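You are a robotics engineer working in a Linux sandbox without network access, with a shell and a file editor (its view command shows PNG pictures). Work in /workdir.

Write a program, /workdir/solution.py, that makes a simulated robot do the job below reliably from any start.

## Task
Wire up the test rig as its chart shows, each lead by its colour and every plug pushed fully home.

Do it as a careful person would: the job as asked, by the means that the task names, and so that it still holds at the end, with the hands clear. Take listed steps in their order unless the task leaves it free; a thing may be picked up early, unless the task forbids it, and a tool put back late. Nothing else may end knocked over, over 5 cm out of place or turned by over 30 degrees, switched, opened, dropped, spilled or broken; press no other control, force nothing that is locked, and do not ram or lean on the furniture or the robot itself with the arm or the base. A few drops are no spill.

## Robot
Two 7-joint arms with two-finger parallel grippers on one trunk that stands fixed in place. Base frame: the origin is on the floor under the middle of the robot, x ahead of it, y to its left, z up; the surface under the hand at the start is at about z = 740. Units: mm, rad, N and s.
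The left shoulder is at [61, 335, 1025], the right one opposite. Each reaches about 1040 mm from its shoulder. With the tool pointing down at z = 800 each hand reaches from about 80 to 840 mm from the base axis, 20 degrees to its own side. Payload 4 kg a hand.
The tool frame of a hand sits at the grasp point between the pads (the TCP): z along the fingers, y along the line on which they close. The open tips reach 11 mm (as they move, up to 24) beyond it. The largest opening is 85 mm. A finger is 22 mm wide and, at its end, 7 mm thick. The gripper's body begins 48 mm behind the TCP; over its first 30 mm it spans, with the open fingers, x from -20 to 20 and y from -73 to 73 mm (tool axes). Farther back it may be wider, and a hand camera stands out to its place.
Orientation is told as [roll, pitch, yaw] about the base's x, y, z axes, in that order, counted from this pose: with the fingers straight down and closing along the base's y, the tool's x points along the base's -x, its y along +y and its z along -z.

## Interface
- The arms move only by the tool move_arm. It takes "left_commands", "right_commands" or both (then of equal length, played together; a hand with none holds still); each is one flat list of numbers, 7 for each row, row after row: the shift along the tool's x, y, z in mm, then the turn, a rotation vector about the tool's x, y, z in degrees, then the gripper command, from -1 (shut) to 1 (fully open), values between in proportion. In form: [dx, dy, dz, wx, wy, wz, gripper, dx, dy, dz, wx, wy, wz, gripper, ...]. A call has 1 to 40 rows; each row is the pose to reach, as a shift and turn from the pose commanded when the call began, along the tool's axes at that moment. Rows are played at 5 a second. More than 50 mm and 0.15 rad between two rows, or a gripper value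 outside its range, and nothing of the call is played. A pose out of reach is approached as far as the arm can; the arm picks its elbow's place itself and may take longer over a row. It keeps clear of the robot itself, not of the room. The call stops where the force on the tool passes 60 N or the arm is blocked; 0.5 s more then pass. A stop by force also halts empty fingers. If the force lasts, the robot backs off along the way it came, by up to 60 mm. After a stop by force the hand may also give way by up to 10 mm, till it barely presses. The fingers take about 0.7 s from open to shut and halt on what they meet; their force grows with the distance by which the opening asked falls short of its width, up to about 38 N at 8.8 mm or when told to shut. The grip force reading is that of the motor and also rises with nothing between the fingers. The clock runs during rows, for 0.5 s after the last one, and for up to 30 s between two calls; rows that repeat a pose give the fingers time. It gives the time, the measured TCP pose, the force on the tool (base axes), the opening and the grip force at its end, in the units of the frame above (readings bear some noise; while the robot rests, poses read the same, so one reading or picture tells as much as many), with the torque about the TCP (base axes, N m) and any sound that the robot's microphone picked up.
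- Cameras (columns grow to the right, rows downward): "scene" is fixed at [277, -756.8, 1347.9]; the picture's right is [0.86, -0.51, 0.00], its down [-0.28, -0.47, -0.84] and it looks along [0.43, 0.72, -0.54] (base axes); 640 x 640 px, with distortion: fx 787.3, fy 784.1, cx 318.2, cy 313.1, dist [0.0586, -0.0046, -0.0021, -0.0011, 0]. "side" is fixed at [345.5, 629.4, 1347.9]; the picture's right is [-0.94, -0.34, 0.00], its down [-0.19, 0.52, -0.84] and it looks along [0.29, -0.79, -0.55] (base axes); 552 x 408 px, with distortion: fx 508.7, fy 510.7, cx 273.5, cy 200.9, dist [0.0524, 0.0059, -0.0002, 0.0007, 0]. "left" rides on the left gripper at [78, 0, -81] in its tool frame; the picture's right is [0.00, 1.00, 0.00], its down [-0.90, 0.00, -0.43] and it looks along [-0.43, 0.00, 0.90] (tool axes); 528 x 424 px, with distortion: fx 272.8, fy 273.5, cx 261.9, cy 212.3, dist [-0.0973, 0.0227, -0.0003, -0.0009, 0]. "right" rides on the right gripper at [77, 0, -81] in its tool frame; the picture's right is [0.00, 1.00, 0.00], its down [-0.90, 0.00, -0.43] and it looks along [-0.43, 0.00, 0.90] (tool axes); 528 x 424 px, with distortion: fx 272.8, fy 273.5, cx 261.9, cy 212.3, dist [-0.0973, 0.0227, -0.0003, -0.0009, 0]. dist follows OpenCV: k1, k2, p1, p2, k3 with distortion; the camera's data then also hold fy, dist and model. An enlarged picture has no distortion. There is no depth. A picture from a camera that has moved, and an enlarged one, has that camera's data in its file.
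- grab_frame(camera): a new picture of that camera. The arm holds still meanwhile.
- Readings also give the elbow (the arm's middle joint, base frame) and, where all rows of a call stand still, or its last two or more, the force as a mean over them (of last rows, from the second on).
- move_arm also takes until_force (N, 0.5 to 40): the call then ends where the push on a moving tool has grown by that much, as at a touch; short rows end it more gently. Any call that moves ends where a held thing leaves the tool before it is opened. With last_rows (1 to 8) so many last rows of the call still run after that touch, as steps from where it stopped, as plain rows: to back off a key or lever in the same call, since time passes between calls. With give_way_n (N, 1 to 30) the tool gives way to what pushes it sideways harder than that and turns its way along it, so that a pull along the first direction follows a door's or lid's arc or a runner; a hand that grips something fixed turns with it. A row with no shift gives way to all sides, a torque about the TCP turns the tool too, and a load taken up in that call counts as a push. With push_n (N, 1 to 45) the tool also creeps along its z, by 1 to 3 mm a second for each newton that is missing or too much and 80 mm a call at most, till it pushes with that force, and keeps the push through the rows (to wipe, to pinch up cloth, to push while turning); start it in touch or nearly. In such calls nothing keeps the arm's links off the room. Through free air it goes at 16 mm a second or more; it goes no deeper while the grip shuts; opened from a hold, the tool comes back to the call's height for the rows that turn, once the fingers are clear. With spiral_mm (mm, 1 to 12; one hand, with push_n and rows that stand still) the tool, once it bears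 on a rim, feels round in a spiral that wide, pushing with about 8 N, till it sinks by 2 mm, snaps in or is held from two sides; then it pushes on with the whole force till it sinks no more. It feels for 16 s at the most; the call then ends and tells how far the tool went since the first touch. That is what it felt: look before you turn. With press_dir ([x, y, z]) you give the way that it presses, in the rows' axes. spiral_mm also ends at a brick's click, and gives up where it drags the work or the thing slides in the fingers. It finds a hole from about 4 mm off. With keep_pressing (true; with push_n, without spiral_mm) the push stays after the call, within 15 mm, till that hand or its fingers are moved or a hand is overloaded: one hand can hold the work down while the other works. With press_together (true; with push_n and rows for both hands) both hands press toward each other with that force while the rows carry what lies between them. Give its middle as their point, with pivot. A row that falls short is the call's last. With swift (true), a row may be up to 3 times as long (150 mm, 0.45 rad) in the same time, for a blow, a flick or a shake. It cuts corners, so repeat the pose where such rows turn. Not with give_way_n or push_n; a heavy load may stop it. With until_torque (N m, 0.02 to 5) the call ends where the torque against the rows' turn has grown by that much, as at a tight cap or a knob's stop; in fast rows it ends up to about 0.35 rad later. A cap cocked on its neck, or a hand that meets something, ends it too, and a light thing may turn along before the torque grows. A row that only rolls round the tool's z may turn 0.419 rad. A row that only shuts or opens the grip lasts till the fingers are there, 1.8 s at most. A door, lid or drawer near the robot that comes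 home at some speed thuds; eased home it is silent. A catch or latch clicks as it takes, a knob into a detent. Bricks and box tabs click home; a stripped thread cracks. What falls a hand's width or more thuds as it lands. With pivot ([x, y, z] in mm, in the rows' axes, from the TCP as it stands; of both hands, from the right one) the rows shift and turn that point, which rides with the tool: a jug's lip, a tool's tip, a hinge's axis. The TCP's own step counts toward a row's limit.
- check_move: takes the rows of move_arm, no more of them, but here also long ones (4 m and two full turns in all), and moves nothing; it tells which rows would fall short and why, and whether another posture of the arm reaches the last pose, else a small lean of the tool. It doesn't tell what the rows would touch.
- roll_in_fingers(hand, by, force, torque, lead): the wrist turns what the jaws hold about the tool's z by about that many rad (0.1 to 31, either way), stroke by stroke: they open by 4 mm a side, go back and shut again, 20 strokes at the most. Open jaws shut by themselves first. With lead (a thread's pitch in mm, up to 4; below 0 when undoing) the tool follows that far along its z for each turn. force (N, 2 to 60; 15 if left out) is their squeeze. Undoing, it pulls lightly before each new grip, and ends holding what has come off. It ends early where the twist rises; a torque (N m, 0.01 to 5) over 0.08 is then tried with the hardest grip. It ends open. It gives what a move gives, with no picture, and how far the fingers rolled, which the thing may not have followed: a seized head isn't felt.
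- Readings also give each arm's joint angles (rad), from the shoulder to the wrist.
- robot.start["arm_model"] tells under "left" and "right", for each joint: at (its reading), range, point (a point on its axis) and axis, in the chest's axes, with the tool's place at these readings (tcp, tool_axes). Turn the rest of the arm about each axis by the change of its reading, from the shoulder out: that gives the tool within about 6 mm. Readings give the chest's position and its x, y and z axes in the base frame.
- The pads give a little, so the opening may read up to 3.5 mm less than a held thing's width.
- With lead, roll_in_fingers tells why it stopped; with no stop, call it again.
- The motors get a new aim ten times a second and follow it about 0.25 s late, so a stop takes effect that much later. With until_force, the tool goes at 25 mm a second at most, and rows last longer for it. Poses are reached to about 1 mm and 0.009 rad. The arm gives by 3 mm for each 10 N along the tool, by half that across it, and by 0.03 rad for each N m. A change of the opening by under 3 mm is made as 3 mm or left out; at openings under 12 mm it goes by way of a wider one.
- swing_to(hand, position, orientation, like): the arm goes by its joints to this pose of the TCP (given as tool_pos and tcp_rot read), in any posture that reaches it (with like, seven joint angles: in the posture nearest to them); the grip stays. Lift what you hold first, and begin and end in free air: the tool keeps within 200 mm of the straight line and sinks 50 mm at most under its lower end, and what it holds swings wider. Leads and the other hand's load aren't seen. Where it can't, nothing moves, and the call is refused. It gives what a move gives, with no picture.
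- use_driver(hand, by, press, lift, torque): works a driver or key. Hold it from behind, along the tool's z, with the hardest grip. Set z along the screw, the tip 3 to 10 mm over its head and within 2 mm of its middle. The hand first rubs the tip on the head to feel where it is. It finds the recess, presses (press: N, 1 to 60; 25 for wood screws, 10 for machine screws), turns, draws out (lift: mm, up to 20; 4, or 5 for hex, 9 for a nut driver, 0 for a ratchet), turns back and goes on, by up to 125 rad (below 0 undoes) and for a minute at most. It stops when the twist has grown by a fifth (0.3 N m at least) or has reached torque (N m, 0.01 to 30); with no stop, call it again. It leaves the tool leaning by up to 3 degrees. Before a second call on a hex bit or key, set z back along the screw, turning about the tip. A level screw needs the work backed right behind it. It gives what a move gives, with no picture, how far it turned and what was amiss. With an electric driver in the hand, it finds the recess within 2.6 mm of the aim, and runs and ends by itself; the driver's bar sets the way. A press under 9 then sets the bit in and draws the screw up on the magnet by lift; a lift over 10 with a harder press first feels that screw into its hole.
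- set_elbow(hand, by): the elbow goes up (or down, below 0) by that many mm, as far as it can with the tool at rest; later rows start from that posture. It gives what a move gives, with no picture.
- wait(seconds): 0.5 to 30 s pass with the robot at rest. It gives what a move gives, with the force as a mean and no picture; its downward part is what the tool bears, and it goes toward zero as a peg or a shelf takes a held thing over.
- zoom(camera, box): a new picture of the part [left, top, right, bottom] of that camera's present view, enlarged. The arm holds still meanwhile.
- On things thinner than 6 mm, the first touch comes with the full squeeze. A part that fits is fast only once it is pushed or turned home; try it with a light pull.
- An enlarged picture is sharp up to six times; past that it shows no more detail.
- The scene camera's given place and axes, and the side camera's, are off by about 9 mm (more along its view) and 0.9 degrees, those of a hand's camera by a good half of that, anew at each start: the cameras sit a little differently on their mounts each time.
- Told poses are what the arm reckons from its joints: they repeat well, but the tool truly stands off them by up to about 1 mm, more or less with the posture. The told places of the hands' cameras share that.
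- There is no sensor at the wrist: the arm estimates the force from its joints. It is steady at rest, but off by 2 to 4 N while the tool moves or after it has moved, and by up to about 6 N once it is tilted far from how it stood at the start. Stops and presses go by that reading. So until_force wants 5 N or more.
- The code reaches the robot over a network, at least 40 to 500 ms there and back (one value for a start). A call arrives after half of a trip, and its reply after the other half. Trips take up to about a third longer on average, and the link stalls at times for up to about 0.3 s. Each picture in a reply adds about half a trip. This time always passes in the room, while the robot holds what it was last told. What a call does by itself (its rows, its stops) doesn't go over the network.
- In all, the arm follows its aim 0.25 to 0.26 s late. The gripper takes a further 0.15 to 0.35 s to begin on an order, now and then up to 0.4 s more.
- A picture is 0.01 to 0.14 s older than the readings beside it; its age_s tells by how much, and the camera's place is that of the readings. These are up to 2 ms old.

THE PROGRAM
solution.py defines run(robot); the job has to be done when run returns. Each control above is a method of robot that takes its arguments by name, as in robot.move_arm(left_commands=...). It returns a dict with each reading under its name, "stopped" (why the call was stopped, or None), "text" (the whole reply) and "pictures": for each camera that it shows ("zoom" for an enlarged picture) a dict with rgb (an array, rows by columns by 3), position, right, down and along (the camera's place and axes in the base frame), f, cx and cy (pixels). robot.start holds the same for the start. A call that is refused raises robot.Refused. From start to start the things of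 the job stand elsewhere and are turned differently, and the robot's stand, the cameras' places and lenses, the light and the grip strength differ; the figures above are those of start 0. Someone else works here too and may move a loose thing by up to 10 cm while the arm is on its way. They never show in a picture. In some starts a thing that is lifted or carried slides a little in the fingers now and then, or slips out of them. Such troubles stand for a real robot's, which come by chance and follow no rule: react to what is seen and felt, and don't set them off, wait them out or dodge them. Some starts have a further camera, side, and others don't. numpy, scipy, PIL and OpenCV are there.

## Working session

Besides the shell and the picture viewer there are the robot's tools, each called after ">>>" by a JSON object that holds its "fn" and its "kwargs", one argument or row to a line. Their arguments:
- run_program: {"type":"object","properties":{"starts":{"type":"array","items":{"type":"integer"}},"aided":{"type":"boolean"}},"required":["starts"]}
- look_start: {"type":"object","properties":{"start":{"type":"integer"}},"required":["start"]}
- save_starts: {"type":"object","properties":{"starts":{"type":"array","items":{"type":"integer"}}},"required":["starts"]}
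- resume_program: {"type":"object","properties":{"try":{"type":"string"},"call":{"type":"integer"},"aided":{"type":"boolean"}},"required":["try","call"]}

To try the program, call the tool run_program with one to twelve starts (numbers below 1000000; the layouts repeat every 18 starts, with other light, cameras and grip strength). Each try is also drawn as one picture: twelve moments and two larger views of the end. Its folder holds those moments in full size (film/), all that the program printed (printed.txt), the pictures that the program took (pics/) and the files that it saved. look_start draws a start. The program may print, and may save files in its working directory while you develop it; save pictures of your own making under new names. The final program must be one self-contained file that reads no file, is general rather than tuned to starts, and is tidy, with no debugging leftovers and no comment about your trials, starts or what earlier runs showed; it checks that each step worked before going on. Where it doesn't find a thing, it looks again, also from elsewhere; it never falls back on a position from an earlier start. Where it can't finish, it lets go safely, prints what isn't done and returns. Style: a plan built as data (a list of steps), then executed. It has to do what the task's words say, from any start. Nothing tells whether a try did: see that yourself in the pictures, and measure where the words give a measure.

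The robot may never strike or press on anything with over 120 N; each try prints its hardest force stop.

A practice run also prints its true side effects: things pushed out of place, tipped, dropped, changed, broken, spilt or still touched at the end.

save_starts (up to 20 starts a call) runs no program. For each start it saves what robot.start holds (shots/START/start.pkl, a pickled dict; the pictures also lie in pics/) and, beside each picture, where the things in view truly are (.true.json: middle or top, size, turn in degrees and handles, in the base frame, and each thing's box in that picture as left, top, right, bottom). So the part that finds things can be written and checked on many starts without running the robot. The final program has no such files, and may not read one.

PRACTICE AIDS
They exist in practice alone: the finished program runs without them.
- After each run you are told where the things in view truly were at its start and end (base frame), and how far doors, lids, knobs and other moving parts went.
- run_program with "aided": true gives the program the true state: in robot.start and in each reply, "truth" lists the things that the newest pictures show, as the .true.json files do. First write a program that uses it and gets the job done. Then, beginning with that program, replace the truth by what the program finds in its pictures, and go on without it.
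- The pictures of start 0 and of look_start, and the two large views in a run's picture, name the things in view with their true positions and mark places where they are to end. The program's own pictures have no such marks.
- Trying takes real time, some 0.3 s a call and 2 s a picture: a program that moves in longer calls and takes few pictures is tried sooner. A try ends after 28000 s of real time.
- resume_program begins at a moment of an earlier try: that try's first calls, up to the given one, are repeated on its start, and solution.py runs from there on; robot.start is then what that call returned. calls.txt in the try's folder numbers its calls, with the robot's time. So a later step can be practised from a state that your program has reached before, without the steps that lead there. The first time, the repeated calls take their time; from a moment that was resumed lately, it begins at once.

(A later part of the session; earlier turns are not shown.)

```bash
cd /workdir && sed -n 1200,1790p solution.py
```

```text
        arms = self.arms
        arms.move({hand: raised(arms.commanded[hand]) for hand in goals},
                  {hand: raised(goal) for hand, goal in goals.items()}, goals, step=45, rest=rest)

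    def stand_clear(self):
        self.travel({hand: rest_pose(hand) for hand in HANDS})
        self.clear = True

    # ---- looking around

    def overview(self, shift=(0, 0, 0)):
        for hand in HANDS:
            if not self.arms.in_posture(hand):
                self.arms.move({hand: raised(self.arms.commanded[hand])})
                self.arms.swing(hand, overview_pose(hand, (-60, 60, 0)))
        self.travel({hand: overview_pose(hand, shift) for hand in HANDS}, rest=1)
        return [self.arms.look(hand) for hand in HANDS]

    def survey_rig(self):
        """Find the board, then measure the sockets from several sides with both cameras."""
        for shift in ((0, 0, 0), (70, -40, 30), (-40, 60, 40)):
            self.wide = self.overview(shift)
            rig = find_board(self.wide)
            if rig is not None:
                break
        else:
            raise Trouble("the rig is not in sight")
        spots = {"left": carry(rig, [0, 165, 0]), "right": carry(rig, [0, -95, 10])}
        points = carry(rig, list(SOCKETS.values()))
        points, yaw, views = {"left": points[3:], "right": points[:7]}, heading(rig[:3, 0]), []
        doubt = 23.0 + 7 * self.retry
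        for turns, lean, far in (((30, 25), 8, 250), ((-25, -30), 8, 250), ((-35, 35), 38, 230), ((0, 0), 38, 250)):
            far += 15 * self.retry + 40 * (self.rig is not None)
            self.arms.move({hand: tool_seeing(aim(yaw + change, lean), spots[hand], far)
                            for hand, change in zip(HANDS, turns)}, step=45, rest=1)
            views += [self.arms.zoom(hand, points[hand], doubt - 1) for hand in HANDS]
        self.rig = fit_rig(views, rig, doubt, self.free_sockets(), calibrate=self.rig is None)
        self.surveyed = True

    def read_wiring(self):
        place = np.array([-80, 20, 240]) + self.retry * np.array([12, -10, -8])
        self.arms.move({hand: pose(aim(0, 46), carry(self.rig, place + [0, SIDE[hand] * 140, 0])) for hand in HANDS},
                       step=45, rest=1)
        views = [self.arms.look(hand) for hand in HANDS]
        self.chart = find_chart(views, self.rig)
        leads = [Lead(colour, ends) for colour, ends in read_chart(views, self.chart).items()]
        self.leads = sorted(leads, key=lambda lead: (
            lead.kind.flat, SOCKETS[lead.sockets["right"]][1], -SOCKETS[lead.sockets["right"]][0]))
        self.map_table(self.wide + views)
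        for lead in self.leads:
            print("%s: %s to %s" % (lead.colour, lead.sockets["right"], lead.sockets["left"]))

    def map_table(self, views):
        self.table = TableMap(views, self.rig, self.chart, (640, -30), (340, 520))

    def look_down(self, place, roll=0):
        """An enlarged view of a place on the table, or None if it is out of reach."""
        hand = "left" if place[1] > self.rig[1, 3] + 20 else "right"
        tools = [tool_seeing(aim(0, lean, roll), place, 250) for lean in ((24, 10, 34, 0) if roll else (10, 22, 34, 0))]
        tool = next((tool for tool in tools if within_reach(hand, tool)), None)
        if tool is None:
            return None
        self.arms.opening.update({hand: 24.0 for hand in HANDS})
        self.travel(alone_at(hand, tool), rest=1)
        return self.arms.zoom(hand, place, 140)

    def look_at_lead(self, lead, place):
        """Look closely, and again if only a part shows. Returns the lead's line and the map, or None."""
        for last in (False, False, True):
            view = self.look_down(place)
            table = view and TableMap([view], self.rig, self.chart, place[:2], (220, 220))
            line = view and table.trace(lead.colour)
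            if line is None:
                return None
            least = 0.4 if last and self.retry else 0.85
            if least < len(line) / LEAD_LENGTH < 1.45 and view.holds(view.project(line), 10).all():
                if on_board(self.rig, line).any() or self.retry:
                    views = [self.look_down(line.mean(0), roll) for roll in (20, -20)]
                    line = true_line(line, view.eye, [other for other in views if other], lead.colour)
                return line, table
            place = line.mean(0)
        return None

    def find_lead(self, lead):
        for shift in (None, (0, 0, 0), (60, 110, 0), (-60, -40, 30)):
            if shift is not None:
                self.map_table(self.overview(shift))
            places = [lead.seen_at] if shift is None and lead.seen_at is not None else self.table.hints(lead.colour)
            for place in places:
                found = self.look_at_lead(lead, place)
                if found:
                    lead.seen_at = found[0].mean(0)
                    return found
        raise Trouble("the %s lead is not in sight" % lead.colour)

    # ---- getting a plug into each hand

    def choose_pinch(self, lead, line, table):
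        """The hand and the tool's pose with which to pinch a lying cord."""
        others = {other: table.points(other.colour) for other in self.leads if other is not lead and not other.home}
        grips = cord_grips(line, np.vstack([np.zeros((0, 3)), *others.values()]), self.room())
        for other, points in others.items():
            near = (np.linalg.norm(points - line[len(line) // 2], axis=1) < 30).sum() > 5
            if near and not (other.laid_down or lead.in_the_way) and (not grips or grips[0][0] > 0.6 * CROWDED):
                other.in_the_way = True
                raise Trouble("the %s lead is in the way of the %s one" % (other.colour, lead.colour))
        for _, hand, down, lead.off_middle in grips[4 * (self.retry // 2):][:16]:
            if self.arms.reaches(hand, raised(down), down):
                return hand, down
        raise Trouble("the %s lead lies where it can't be gripped" % lead.colour)

    def pinch(self, hand, tool):
        """Shut the fingers on a cord; where they hardly feel it, again a little farther along. Returns the width."""
        arms = self.arms
        for along in (0, 4, -4):
            if along:
                arms.grip(hand, 14)
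            arms.play({hand: [shifted(tool, along * np.cross(tool[:3, 1], UP))] * 2})
            if arms.grip(hand, 0) > 0.5:
                break
        return arms.width(hand)

    def pick_up(self, lead):
        """Pinch the cord at its bend and lift it, so that both plugs hang free."""
        arms = self.arms
        line, table = self.find_lead(lead)
        hand, down = self.choose_pinch(lead, line, table)
        spot = carry(down, PAD_CORNER)
        self.travel(alone_at(hand, shifted(down, 55 * UP)), rest=1)
        shift = cord_shift(arms.zoom(hand, spot, 50), lead.colour, line[np.linalg.norm(line - spot, axis=1) < 45])
        if shift is None:
            raise Trouble("the %s lead is no longer where it was" % lead.colour)
        down = shifted(down, shift)
        arms.move({hand: shifted(down, 14 * UP)}, step=25)
        arms.play(arms.tracks([{hand: shifted(down, 3 * UP)}, {hand: shifted(down, -5 * UP)}], 2), until_force=5)
        height = carry(arms.tool(hand), PAD_CORNER)[2] - spot[2]
        if height > 3.5:
            raise Trouble("the fingers met something over the %s cord" % lead.colour)
        width = self.pinch(hand, shifted(arms.commanded[hand], -UP * np.clip(height + 1.5, 0, 3.5)))
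        if abs(width - lead.kind.pinched) > 2.0:
            raise Trouble("the fingers did not get the %s cord" % lead.colour)
        lead.by_cord = hand
        to_plugs = unit((line[0] + line[-1]) / 2 - spot) * [1, 1, 0]
        start = arms.commanded[hand]
        lifted = shifted(start, 80 * to_plugs + (250 + lead.off_middle) * UP)
        arms.move({hand: shifted(start, 50 * to_plugs + 100 * UP)}, {hand: lifted}, step=30)
        arms.move({hand: shifted(between(lifted, self.hang_pose(lead), 0.4), 60 * UP)})

    def hang_pose(self, lead):
        hand = lead.by_cord
        yaw = inward(hand, 40)
        height = (124 if lead.kind.flat else 132) + max(0, lead.off_middle - 10)
        return tool_at(aim(yaw, 30, inward(hand, 20)), HUB + turn("z", yaw) @ [-15, 0, height])

    def other_side(self, hand):
        """A turn that shows a hand another side of the hanging lead after each failure."""
        return about(HUB, inward(hand, 35 * (self.retry % PATIENCE)))

    def spot_plug(self, lead, hand, guess, lean, choose):
        """Look for a hanging plug near a guess, from several places if need be."""
        for back, aside, reach in ((75, 0, 60), (110, 35, 100), (110, -25, 100)):
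            tool = backed(guess @ pose(None, [0, SIDE[hand] * aside, 0]) @ grip_on(lead.kind, lean), back)
            self.arms.move({hand: tool}, rest=1)
            view = self.arms.zoom(hand, carry(guess, [0, 0, 8]), reach)
            plug = choose(find_plugs(view, lead.colour, lead.kind, guess, reach))
            if plug is not None:
                return plug
        raise Trouble("no %s plug hangs in sight" % lead.colour)

    def choose_grip(self, lead, hand, plug, yaw, lean, swivels):
        """The best way to take a hanging plug: a turn of the other hand about it, and the tool's pose then."""
        arms, holder, ways = self.arms, OTHER[hand], []
        for swivel in swivels:
            turned = about(plug[:3, 3], inward(hand, swivel))
            ways += [(cost + 0.3 * angle_between(tool, arms.commanded[hand]) + (swivel != 0) * (18 + abs(swivel) / 7),
                      swivel, turned, tool) for cost, tool in plug_grips(hand, lead.kind, turned @ plug, yaw, lean)]
        ways = [(swivel, turned, tool) for cost, swivel, turned, tool in sorted(ways, key=lambda way: way[0])[:250]
                if within_reach(hand, backed(tool, 40)) and hands_gap(tool, turned @ arms.commanded[holder]) > 4]
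        for swivel, turned, tool in ways[:2] + ways[2:120:8]:
            if arms.reaches(hand, backed(tool, 40), tool) and (
                    not swivel or arms.reaches(holder, turned @ arms.commanded[holder])):
                return turned if swivel else None, tool
        raise Trouble("the %s plug hangs where it can't be taken" % lead.colour)

    def take(self, lead, hand, guess, lean, choose):
        """Close in on a hanging plug, looking again till it hangs still in front of the fingers, and grip it."""
        arms, kind, holder, yaw = self.arms, lead.kind, OTHER[hand], heading(guess[:3, 0])
        plug, moved, swivels = self.spot_plug(lead, hand, guess, lean, choose), np.inf, (0, 30, 55, 80, 105, 125, -20)
        for _ in range(9):
            turned, grip = self.choose_grip(lead, hand, plug, yaw, lean, swivels)
            if turned is not None:
                arms.move({hand: backed(arms.commanded[hand], 30)}, {holder: turned @ arms.commanded[holder]},
                          step=25, rest=8)
                plug, moved, swivels = turned @ plug, np.inf, (0, 25, -25)
            front = in_front(grip, plug)
            aside = np.linalg.norm((inverse(front) @ arms.commanded[hand])[:2, 3])
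            if aside < 5.0 and moved < 3.0:
                break
            arms.move(*[{hand: backed(front, back)} for back in ((70, 40) if aside > 20 else (40,))], step=25, rest=1)
            view = arms.zoom(hand, carry(plug, [0, 0, 6]), 32)
            facing = pose(upright(heading(-grip[:3, 0]), plug[:3, 2]), plug[:3, 3])
            again = min(find_plugs(view, lead.colour, kind, facing, 25),
                        default=None, key=lambda found: np.linalg.norm(found[:3, 3] - plug[:3, 3]))
            if again is None:
                plug, moved = self.spot_plug(lead, hand, guess, lean, choose), np.inf
            else:
                plug, moved = again, np.linalg.norm(np.cross(again[:3, 3] - plug[:3, 3], unit(plug[:3, 3] - view.eye)))
        else:
            raise Trouble("the %s plug does not come to rest" % lead.colour)
        arms.move({hand: backed(front, 20)}, {hand: front}, {hand: grip}, step=12, rest=1)
        if abs(arms.grip(hand, 0) - kind.width) > 1.3:
            self.let_go(hand)
            raise Trouble("the fingers did not get the %s plug" % lead.colour)
        lead.held[hand] = squared(inverse(arms.tool(hand)) @ plug)

    def let_go(self, hand, opening=OPEN):
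        self.arms.grip(hand, opening)
        self.arms.move({hand: backed(self.arms.commanded[hand], 45)}, step=15)

    def take_first(self, lead):
        """The free hand takes the plug that hangs farther from the hand that holds the cord."""
        holder, hand = lead.by_cord, OTHER[lead.by_cord]
        guess = pose(upright(inward(hand, 45)), HUB)
        far = turn("z", inward(holder, 45))[:, 0] - UP * (lead.off_middle > 15) * 2
        self.arms.opening[hand] = OPEN
        hang = self.other_side(hand) @ self.hang_pose(lead)
        self.arms.move({holder: hang, hand: backed(guess @ grip_on(lead.kind), 75)}, rest=6)
        self.take(lead, hand, guess, 50, lambda plugs: max(plugs, key=lambda plug: plug[:3, 3] @ far, default=None))
        lead.by_cord = None
        self.let_go(holder)

    def take_second(self, lead):
        """The other plug now hangs from the first: below it if the cord is thin, beside it if it is stiff."""
        arms, (holder,) = self.arms, lead.held
        hand = OTHER[holder]
        if lead.kind.flat:
            hold = self.other_side(hand) @ tool_at(aim(0, 8, inward(holder, 20)), HUB + [0, SIDE[holder] * 20, 75])
            guess, lean = pose(upright(inward(hand, 17)), HUB + [12, 0, -108]), 49
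        else:
            toward, tilt = -turn("z", inward(hand, 45))[:, 0], (0, 0.55, -0.25)[self.retry % PATIENCE]
            hold = pose(upright(inward(holder, 45), UP + tilt * toward), HUB) @ inverse(lead.held[holder])
            guess = pose(upright(inward(hand, 52), UP + 0.22 * toward), HUB + (45 + 40 * tilt) * toward - 58 * UP)
            lean = 45
        arms.opening[hand] = OPEN
        near = backed(guess @ grip_on(lead.kind, lean), 75)
        tight = passing_gap(arms.commanded, {**arms.commanded, hand: near}) < 10
        aside = shifted(arms.commanded[hand], [-40, SIDE[hand] * 110, -40]) if tight else near
        arms.move({hand: aside}, {holder: hold, hand: near}, rest=4)
        corner = carry(hold, PAD_CORNER)
        self.take(lead, hand, guess, lean, lambda plugs: min(
            (plug for plug in plugs if np.linalg.norm(plug[:3, 3] - corner) > 28),
            key=lambda plug: np.linalg.norm((plug - guess)[:3, 3]), default=None))

    def grips_plug(self, lead, hand):
        return abs(self.arms.width(hand) - lead.kind.width) < 1.8

    def fit_held(self, lead, hand, views, shifts, degrees):
        """The pose in the room of the plug in a hand, or None if the views do not agree on one."""
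        if not all(self.grips_plug(lead, holder) for holder in lead.held):
            raise Trouble("a %s plug has slipped from the fingers" % lead.colour)
< truncated lines 261-307 >
...in HANDS):
            self.surveyed = False
            raise Trouble("the rig is no longer where it was")

    def bring_over(self, lead, hand):
        """Bring a plug over its socket, and the other hand to where it sees that from the side."""
        arms, other = self.arms, OTHER[hand]
        hover, socket = self.over_socket(lead, hand, 6), self.socket(lead.sockets[hand])
        if other in lead.held:
            beside = socket @ pose(turn("z", inward(other, (39 if lead.kind.flat else 33) + 7 * (self.retry % 2))),
                                   [-40, 135, 60] if lead.kind.flat else [-20, 105, 55])
            watch = beside @ inverse(lead.held[other])
            arms.move({hand: shifted(hover, [-30, 0, 100]), other: shifted(watch, [-30, 0, 70])}, step=35, rest=1)
            self.check_rig(lead)
            arms.move({hand: shifted(hover, 25 * UP), other: shifted(watch, 10 * UP)}, step=35)
        else:
            choices = watch_poses(other, socket[:3, 3], self.room(), hover)
            away = shifted(arms.commanded[other], [-30, SIDE[other] * 40, 30])
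            watch = next((tool for tool in choices[2 * self.retry:] + choices if arms.reaches(other, away, tool)), None)
            if watch is None:
                raise Trouble("there is no place from which to see %s" % lead.sockets[hand])
            arms.move({other: away}, {hand: shifted(hover, 40 * UP), other: watch}, step=35)
        arms.move({hand: hover, other: watch}, step=15, rest=1)

    def settle(self, hand, target, point):
        """Correct a hand's pose till a point of its tool is where it should be."""
        arms = self.arms
        for _ in range(4):
            error = target @ inverse(arms.tool(hand))
            if np.linalg.norm((carry(target, point) - carry(arms.tool(hand), point))[:2]) < 0.3:
                return
            arms.play({hand: [error @ arms.commanded[hand]] * 2})

    def press(self, lead, hand):
        """Push a plug straight down, step by step, and ease off. Returns whether it snapped home."""
        arms, tip = self.arms, carry(lead.held[hand], lead.kind.tip)
        start, asked, idle = arms.tool(hand), arms.commanded[hand], arms.force(hand)[2]
        level, arms.heard = self.socket(lead.sockets[hand])[2, 3], ""
        for _ in range(24):
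            tool = arms.tool(hand)
            depth, push = level - carry(tool, tip)[2], arms.force(hand)[2] - idle
            if "snap" in arms.heard or push > (11 if depth < 2.5 else 36) or depth > lead.kind.nose + 2.5:
                break
            goal = shifted(start, UP * (carry(tool, tip)[2] - carry(start, tip)[2] - 3.0))
            if arms.play({hand: [between(arms.commanded[hand], goal @ inverse(tool) @ arms.commanded[hand], 0.8)]}):
                break
        arms.play({hand: [shifted(asked, UP * (arms.tool(hand)[2, 3] - start[2, 3]))] * 2})
        return "snap" in arms.heard

    def sight_plug(self, lead, hand):
        """See how a hovering plug stands to its socket, and put that right. Returns how far it was off."""
        arms, views = self.arms, self.socket_views(lead.sockets[hand])
        plug = self.fit_held(lead, hand, list(views.values()), (3, 1.5, 3), (1.5, 5, 2))
        if plug is None:
            plug = self.fit_held(lead, hand, [views[hand]], (1, 1.5, 3), (1.5, 5, 2))
        if plug is None:
            raise Trouble("the %s plug can't be made out over %s" % (lead.colour, lead.sockets[hand]))
        lead.held[hand] = inverse(arms.tool(hand)) @ plug
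        hover = self.over_socket(lead, hand, 6)
        off = np.linalg.norm((hover - arms.tool(hand))[:3, 3])
        if off > 3.5:
            arms.move({hand: hover}, step=8, rest=1)
        return off

    def plug_in(self, lead, hand):
        """Line the plug up with its socket by sight, press it home and let go. On the rim, try a little beside."""
        arms = self.arms
        self.bring_over(lead, hand)
        for nudge in ((0, 0), (1.2, 0), (-1.2, 0), (0, 1.0), (0, -1.0), (2.4, 0), (-2.4, 0)):
            if all(self.sight_plug(lead, hand) > 3.5 for _ in range(3)):
                raise Trouble("the %s plug does not stay over %s" % (lead.colour, lead.sockets[hand]))
            low = shifted(self.over_socket(lead, hand, 1.5), self.seat_of(lead, hand)[:3, :2] @ nudge)
            arms.move({hand: low}, rest=1)
            self.settle(hand, low, carry(lead.held[hand], lead.kind.tip))
            if self.press(lead, hand):
                del lead.held[hand]
                lead.home.add(hand)
                return self.let_go(hand, lead.kind.width + 6.5)
            arms.move({hand: self.over_socket(lead, hand, 6)}, step=8, rest=1)
        raise Trouble("the %s plug does not go into %s" % (lead.colour, lead.sockets[hand]))

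    def standing(self, ends, view):
        """For the plugs that a view shows in their sockets: how far each stands out more than the rest."""
        heights = {}
        for lead, hand in ends:
            seat = self.seat_of(lead, hand)
            prior = near_to(seat, (1, 1, 20), (3, 3, 3))
            fits = [fit_plug([view], lead.colour, lead.kind, shifted(seat, height * UP), prior) for height in (0, 4)]
            plug, (agree,) = max(fits, key=lambda fit: fit[1][0].sum())
            if agree.sum() > 45:
                heights[lead, hand] = plug[2, 3] - seat[2, 3]
        level = np.clip(np.median([*heights.values()] or [0]), -2.5, 2.5)
        return {end: height - level for end, height in heights.items()}

    def inspect(self):
        """Look at every plug that was pushed in, from both sides; a doubtful one again from elsewhere."""
        doubts = {(lead, hand): [] for lead in self.leads for hand in lead.home}
        for yaw, lean in ((35, 32), (15, 40), (45, 15)):
            if not doubts:
                break
            self.travel({hand: tool_seeing(aim(inward(hand, yaw), lean), carry(self.rig, [-10, 40 + SIDE[hand] * 75, 10]),
                                           340, 22) for hand in HANDS}, rest=1)
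            for kind in {lead.kind for lead, _ in doubts}:
                ends = [(lead, hand) for lead in self.leads if lead.kind is kind for hand in lead.home]
                points = [self.seat_of(*end)[:3, 3] + 10 * UP for end in ends]
                views = [self.arms.zoom(hand, points, 22) for hand in HANDS]
                seen = [self.standing(ends, view) for view in views]
                for lead, hand in [end for end in ends if end in doubts]:
                    heights = [found[lead, hand] for found in seen if (lead, hand) in found]
                    if heights and min(heights) < 1.2:
                        del doubts[lead, hand]
                    elif heights:
                        doubts[lead, hand].append("high")
                    elif any(find_rings(view, self.rig, 3.0, [lead.sockets[hand]], 0.8) for view in views):
                        doubts[lead, hand].append("empty")
        for (lead, hand), findings in doubts.items():
            if len(findings) > 1:
                lead.home.discard(hand)
                lead.loose |= {hand} if "high" in findings else set()
            else:
                print("the %s plug snapped into %s, but can't be seen there" % (lead.colour, lead.sockets[hand]))
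        if any(len(findings) > 1 for findings in doubts.values()):
            raise Trouble("not every plug is home")
        self.inspected = True

    # ---- after a setback

    def unhook(self, hand):
        """Draw a hand that has lost its plug back with the fingers down, so that the cord slides off them."""
        tool = self.arms.commanded[hand]
        ahead = unit(np.cross(tool[:3, 1], UP))
        self.arms.grip(hand, OPEN + 10)
        clear = tool_at(aim(heading(ahead)), carry(tool, PAD_CORNER) - 90 * ahead + 30 * UP)
        self.arms.move({hand: backed(tool, 20)}, {hand: clear}, step=15, rest=4)

    def take_stock(self):
        """Find out what the hands still hold, and move them out of whatever they touch."""
        arms, holders = self.arms, set()
        self.upset = False
        for lead in self.leads:
            for hand in [hand for hand in lead.held if not self.grips_plug(lead, hand)]:
                del lead.held[hand]
                if lead.held or lead.home:
                    self.unhook(hand)
                else:
                    lead.by_cord, lead.afresh = hand, True
            lead.afresh |= bool(lead.by_cord) and arms.width(lead.by_cord) < 0.15
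            holders |= {lead.by_cord, *lead.held}
        for hand in HANDS:
            low = arms.commanded[hand][2, 3] < TABLE_Z + 125
            if hand in holders and low:
                arms.move({hand: shifted(arms.commanded[hand], 25 * UP)}, step=10)
            elif hand not in holders and (low or arms.opening[hand] < 15):
                self.let_go(hand)
                self.travel({hand: rest_pose(hand)})
        if not holders - {None} and self.rig is not None and not all(map(arms.in_posture, HANDS)):
            self.overview()

    def lay_down(self, lead):
        """Put down what the hands hold of a lead: on a bare part of the table, unless one end is plugged in."""
        arms = self.arms
        for hand in list(lead.held)[0 if lead.home else 1:]:
            del lead.held[hand]
            self.let_go(hand)
        hand = lead.by_cord or next(iter(lead.held), None)
        if hand and self.retry < PATIENCE:
            other, along = OTHER[hand], np.array([0, -SIDE[hand], 0])
            high = shifted(arms.commanded[hand], UP * max(0, 1130 - arms.commanded[hand][2, 3]))
            self.travel({other: overview_pose(other, (0, 30, 0))}, rest=1)
            table = TableMap([arms.look(other)], self.rig, self.chart, (520, 0), (160, 330))
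            lead.seen_at = table.clear_spot([max(self.rig[0, 3] - 190, 450), SIDE[hand] * 20, TABLE_Z])
            low = tool_at(aim(0, 15), lead.seen_at - 50 * along + 18 * UP)
            over = shifted(low, 100 * along + 330 * UP)
            arms.move({other: shifted(rest_pose(other), 100 * along)})
            if not arms.in_posture(hand):
                arms.swing(hand, over)
            arms.move({hand: high}, {hand: over}, {hand: shifted(over, -160 * UP)}, step=35)
            arms.move({hand: shifted(low, 50 * along + 70 * UP)}, step=20)
            arms.play(arms.tracks([{hand: low}], 5), until_force=9)
        lead.held, lead.by_cord, lead.laid_down = {}, None, True
        lead.afresh = lead.in_the_way = False
        if hand:
            self.let_go(hand)

    def unplug(self, lead, hand):
        """Draw a plug out of its socket again."""
        arms, held = self.arms, inverse(grip_on(lead.kind))
        grip = shifted(self.seat_of(lead, hand), 2 * UP * (hand in lead.loose)) @ inverse(held)
        later = [other.sockets.values() for other in self.leads[self.leads.index(lead) + 1:] if len(other.home) == 2]
        if Room(self.rig, self.chart, later).gap(grip, self.seat_of(lead, hand)[2, 3] + 10) < -8:
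            raise Trouble("other leads stand in the way to %s" % lead.sockets[hand])
        arms.opening[hand] = lead.kind.width + 7.5
        self.travel(alone_at(hand, backed(grip, 60)))
        arms.move({hand: backed(grip, 20)}, {hand: grip}, step=10, rest=1)
        self.settle(hand, grip, held[:3, 3])
        arms.grip(hand, 0)
        lead.home.discard(hand)
        lead.loose.discard(hand)
        if not self.grips_plug(lead, hand):
            raise Trouble("there is no %s plug in %s" % (lead.colour, lead.sockets[hand]))
        lead.held[hand] = held
        arms.move({hand: shifted(arms.commanded[hand], 24 * UP)}, step=3)
        if not lead.home:
            arms.move({hand: shifted(arms.commanded[hand], [-30, 0, 190])}, step=25)


# --------------------------------------------------------------------------
# The plan: a list of steps, each an action with its arguments
# --------------------------------------------------------------------------

def failures(job, lead):
    return sum(count for step, count in job.failures.items() if lead in step)


def steps_for(job, lead):
    """The steps that are left for a lead."""
    if lead.in_hand() and (lead.afresh or lead.in_the_way or not job.surveyed or failures(job, lead) >= GIVE_UP):
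        return [(Job.lay_down, lead)]
    if lead.in_the_way and job.surveyed and job.failures[Job.pick_up, lead] < PATIENCE:
        return [(Job.pick_up, lead), (Job.lay_down, lead)]
    if len(lead.home) == 2 or not job.surveyed or failures(job, lead) >= GIVE_UP:
        return []
    if lead.home and lead.held:
        return [(Job.plug_in, lead, *lead.held)]
    if lead.home and lead.loose:
        return [(Job.unplug, lead, *lead.loose), (Job.plug_in, lead, *lead.loose)]
    if lead.held:
        steps = [(Job.take_second, lead)] * (len(lead.held) < 2)
    elif lead.home or lead.loose:
        steps = [(Job.unplug, lead, max(lead.home | lead.loose)), (Job.take_second, lead)]
    else:
        steps = [(Job.pick_up, lead)] * (not lead.by_cord) + [(Job.take_first, lead), (Job.take_second, lead)]
    return steps + [(Job.measure_plugs, lead), (Job.plug_in, lead, "right"), (Job.plug_in, lead, "left")]


def make_plan(job):
    """All steps that are left, as far as they can be told now."""
    def worth_trying(action):
        return [(action,)] if job.failures[action,] <= PATIENCE else []

    if job.upset and job.failures[Job.take_stock,] < GIVE_UP:
        return [(Job.take_stock,)]
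    plan = []
    for lead in sorted(job.leads, key=lambda lead: not lead.in_hand()):
        steps = steps_for(job, lead)
        if (Job.lay_down, lead) in steps:
            return steps
        plan += steps
    if not job.surveyed:
        plan = worth_trying(Job.survey_rig)
    elif not job.leads:
        plan = worth_trying(Job.read_wiring)
    elif plan or not job.inspected:
        plan += worth_trying(Job.inspect)
    return plan or ([] if job.clear else worth_trying(Job.stand_clear))


def execute(job, plan):
    for job.step in plan:
        action, *arguments = job.step
        action(job, *arguments)


def run(robot):
    """Carry out the plan, and after each setback plan anew from what has been reached."""
    job = Job(robot)
    while plan := make_plan(job):
        try:
            execute(job, plan)
        except (Trouble, robot.Refused, ValueError, IndexError, cv2.error) as trouble:
            print("setback:", trouble)
            job.failures[job.step] += 1
            job.upset = True
            if len(job.step) > 1 and job.retry % PATIENCE == 0:
                job.step[1].afresh = job.step[1].in_hand()
    missing = ["%s lead at %s" % (lead.colour, lead.sockets[hand])
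               for lead in job.leads for hand in HANDS if hand not in lead.home]
    if missing or not job.leads:
        print("not done:", ", ".join(missing) or "the rig and its chart were not made out")
    else:
        print("done: all leads are plugged in as the chart shows")
```

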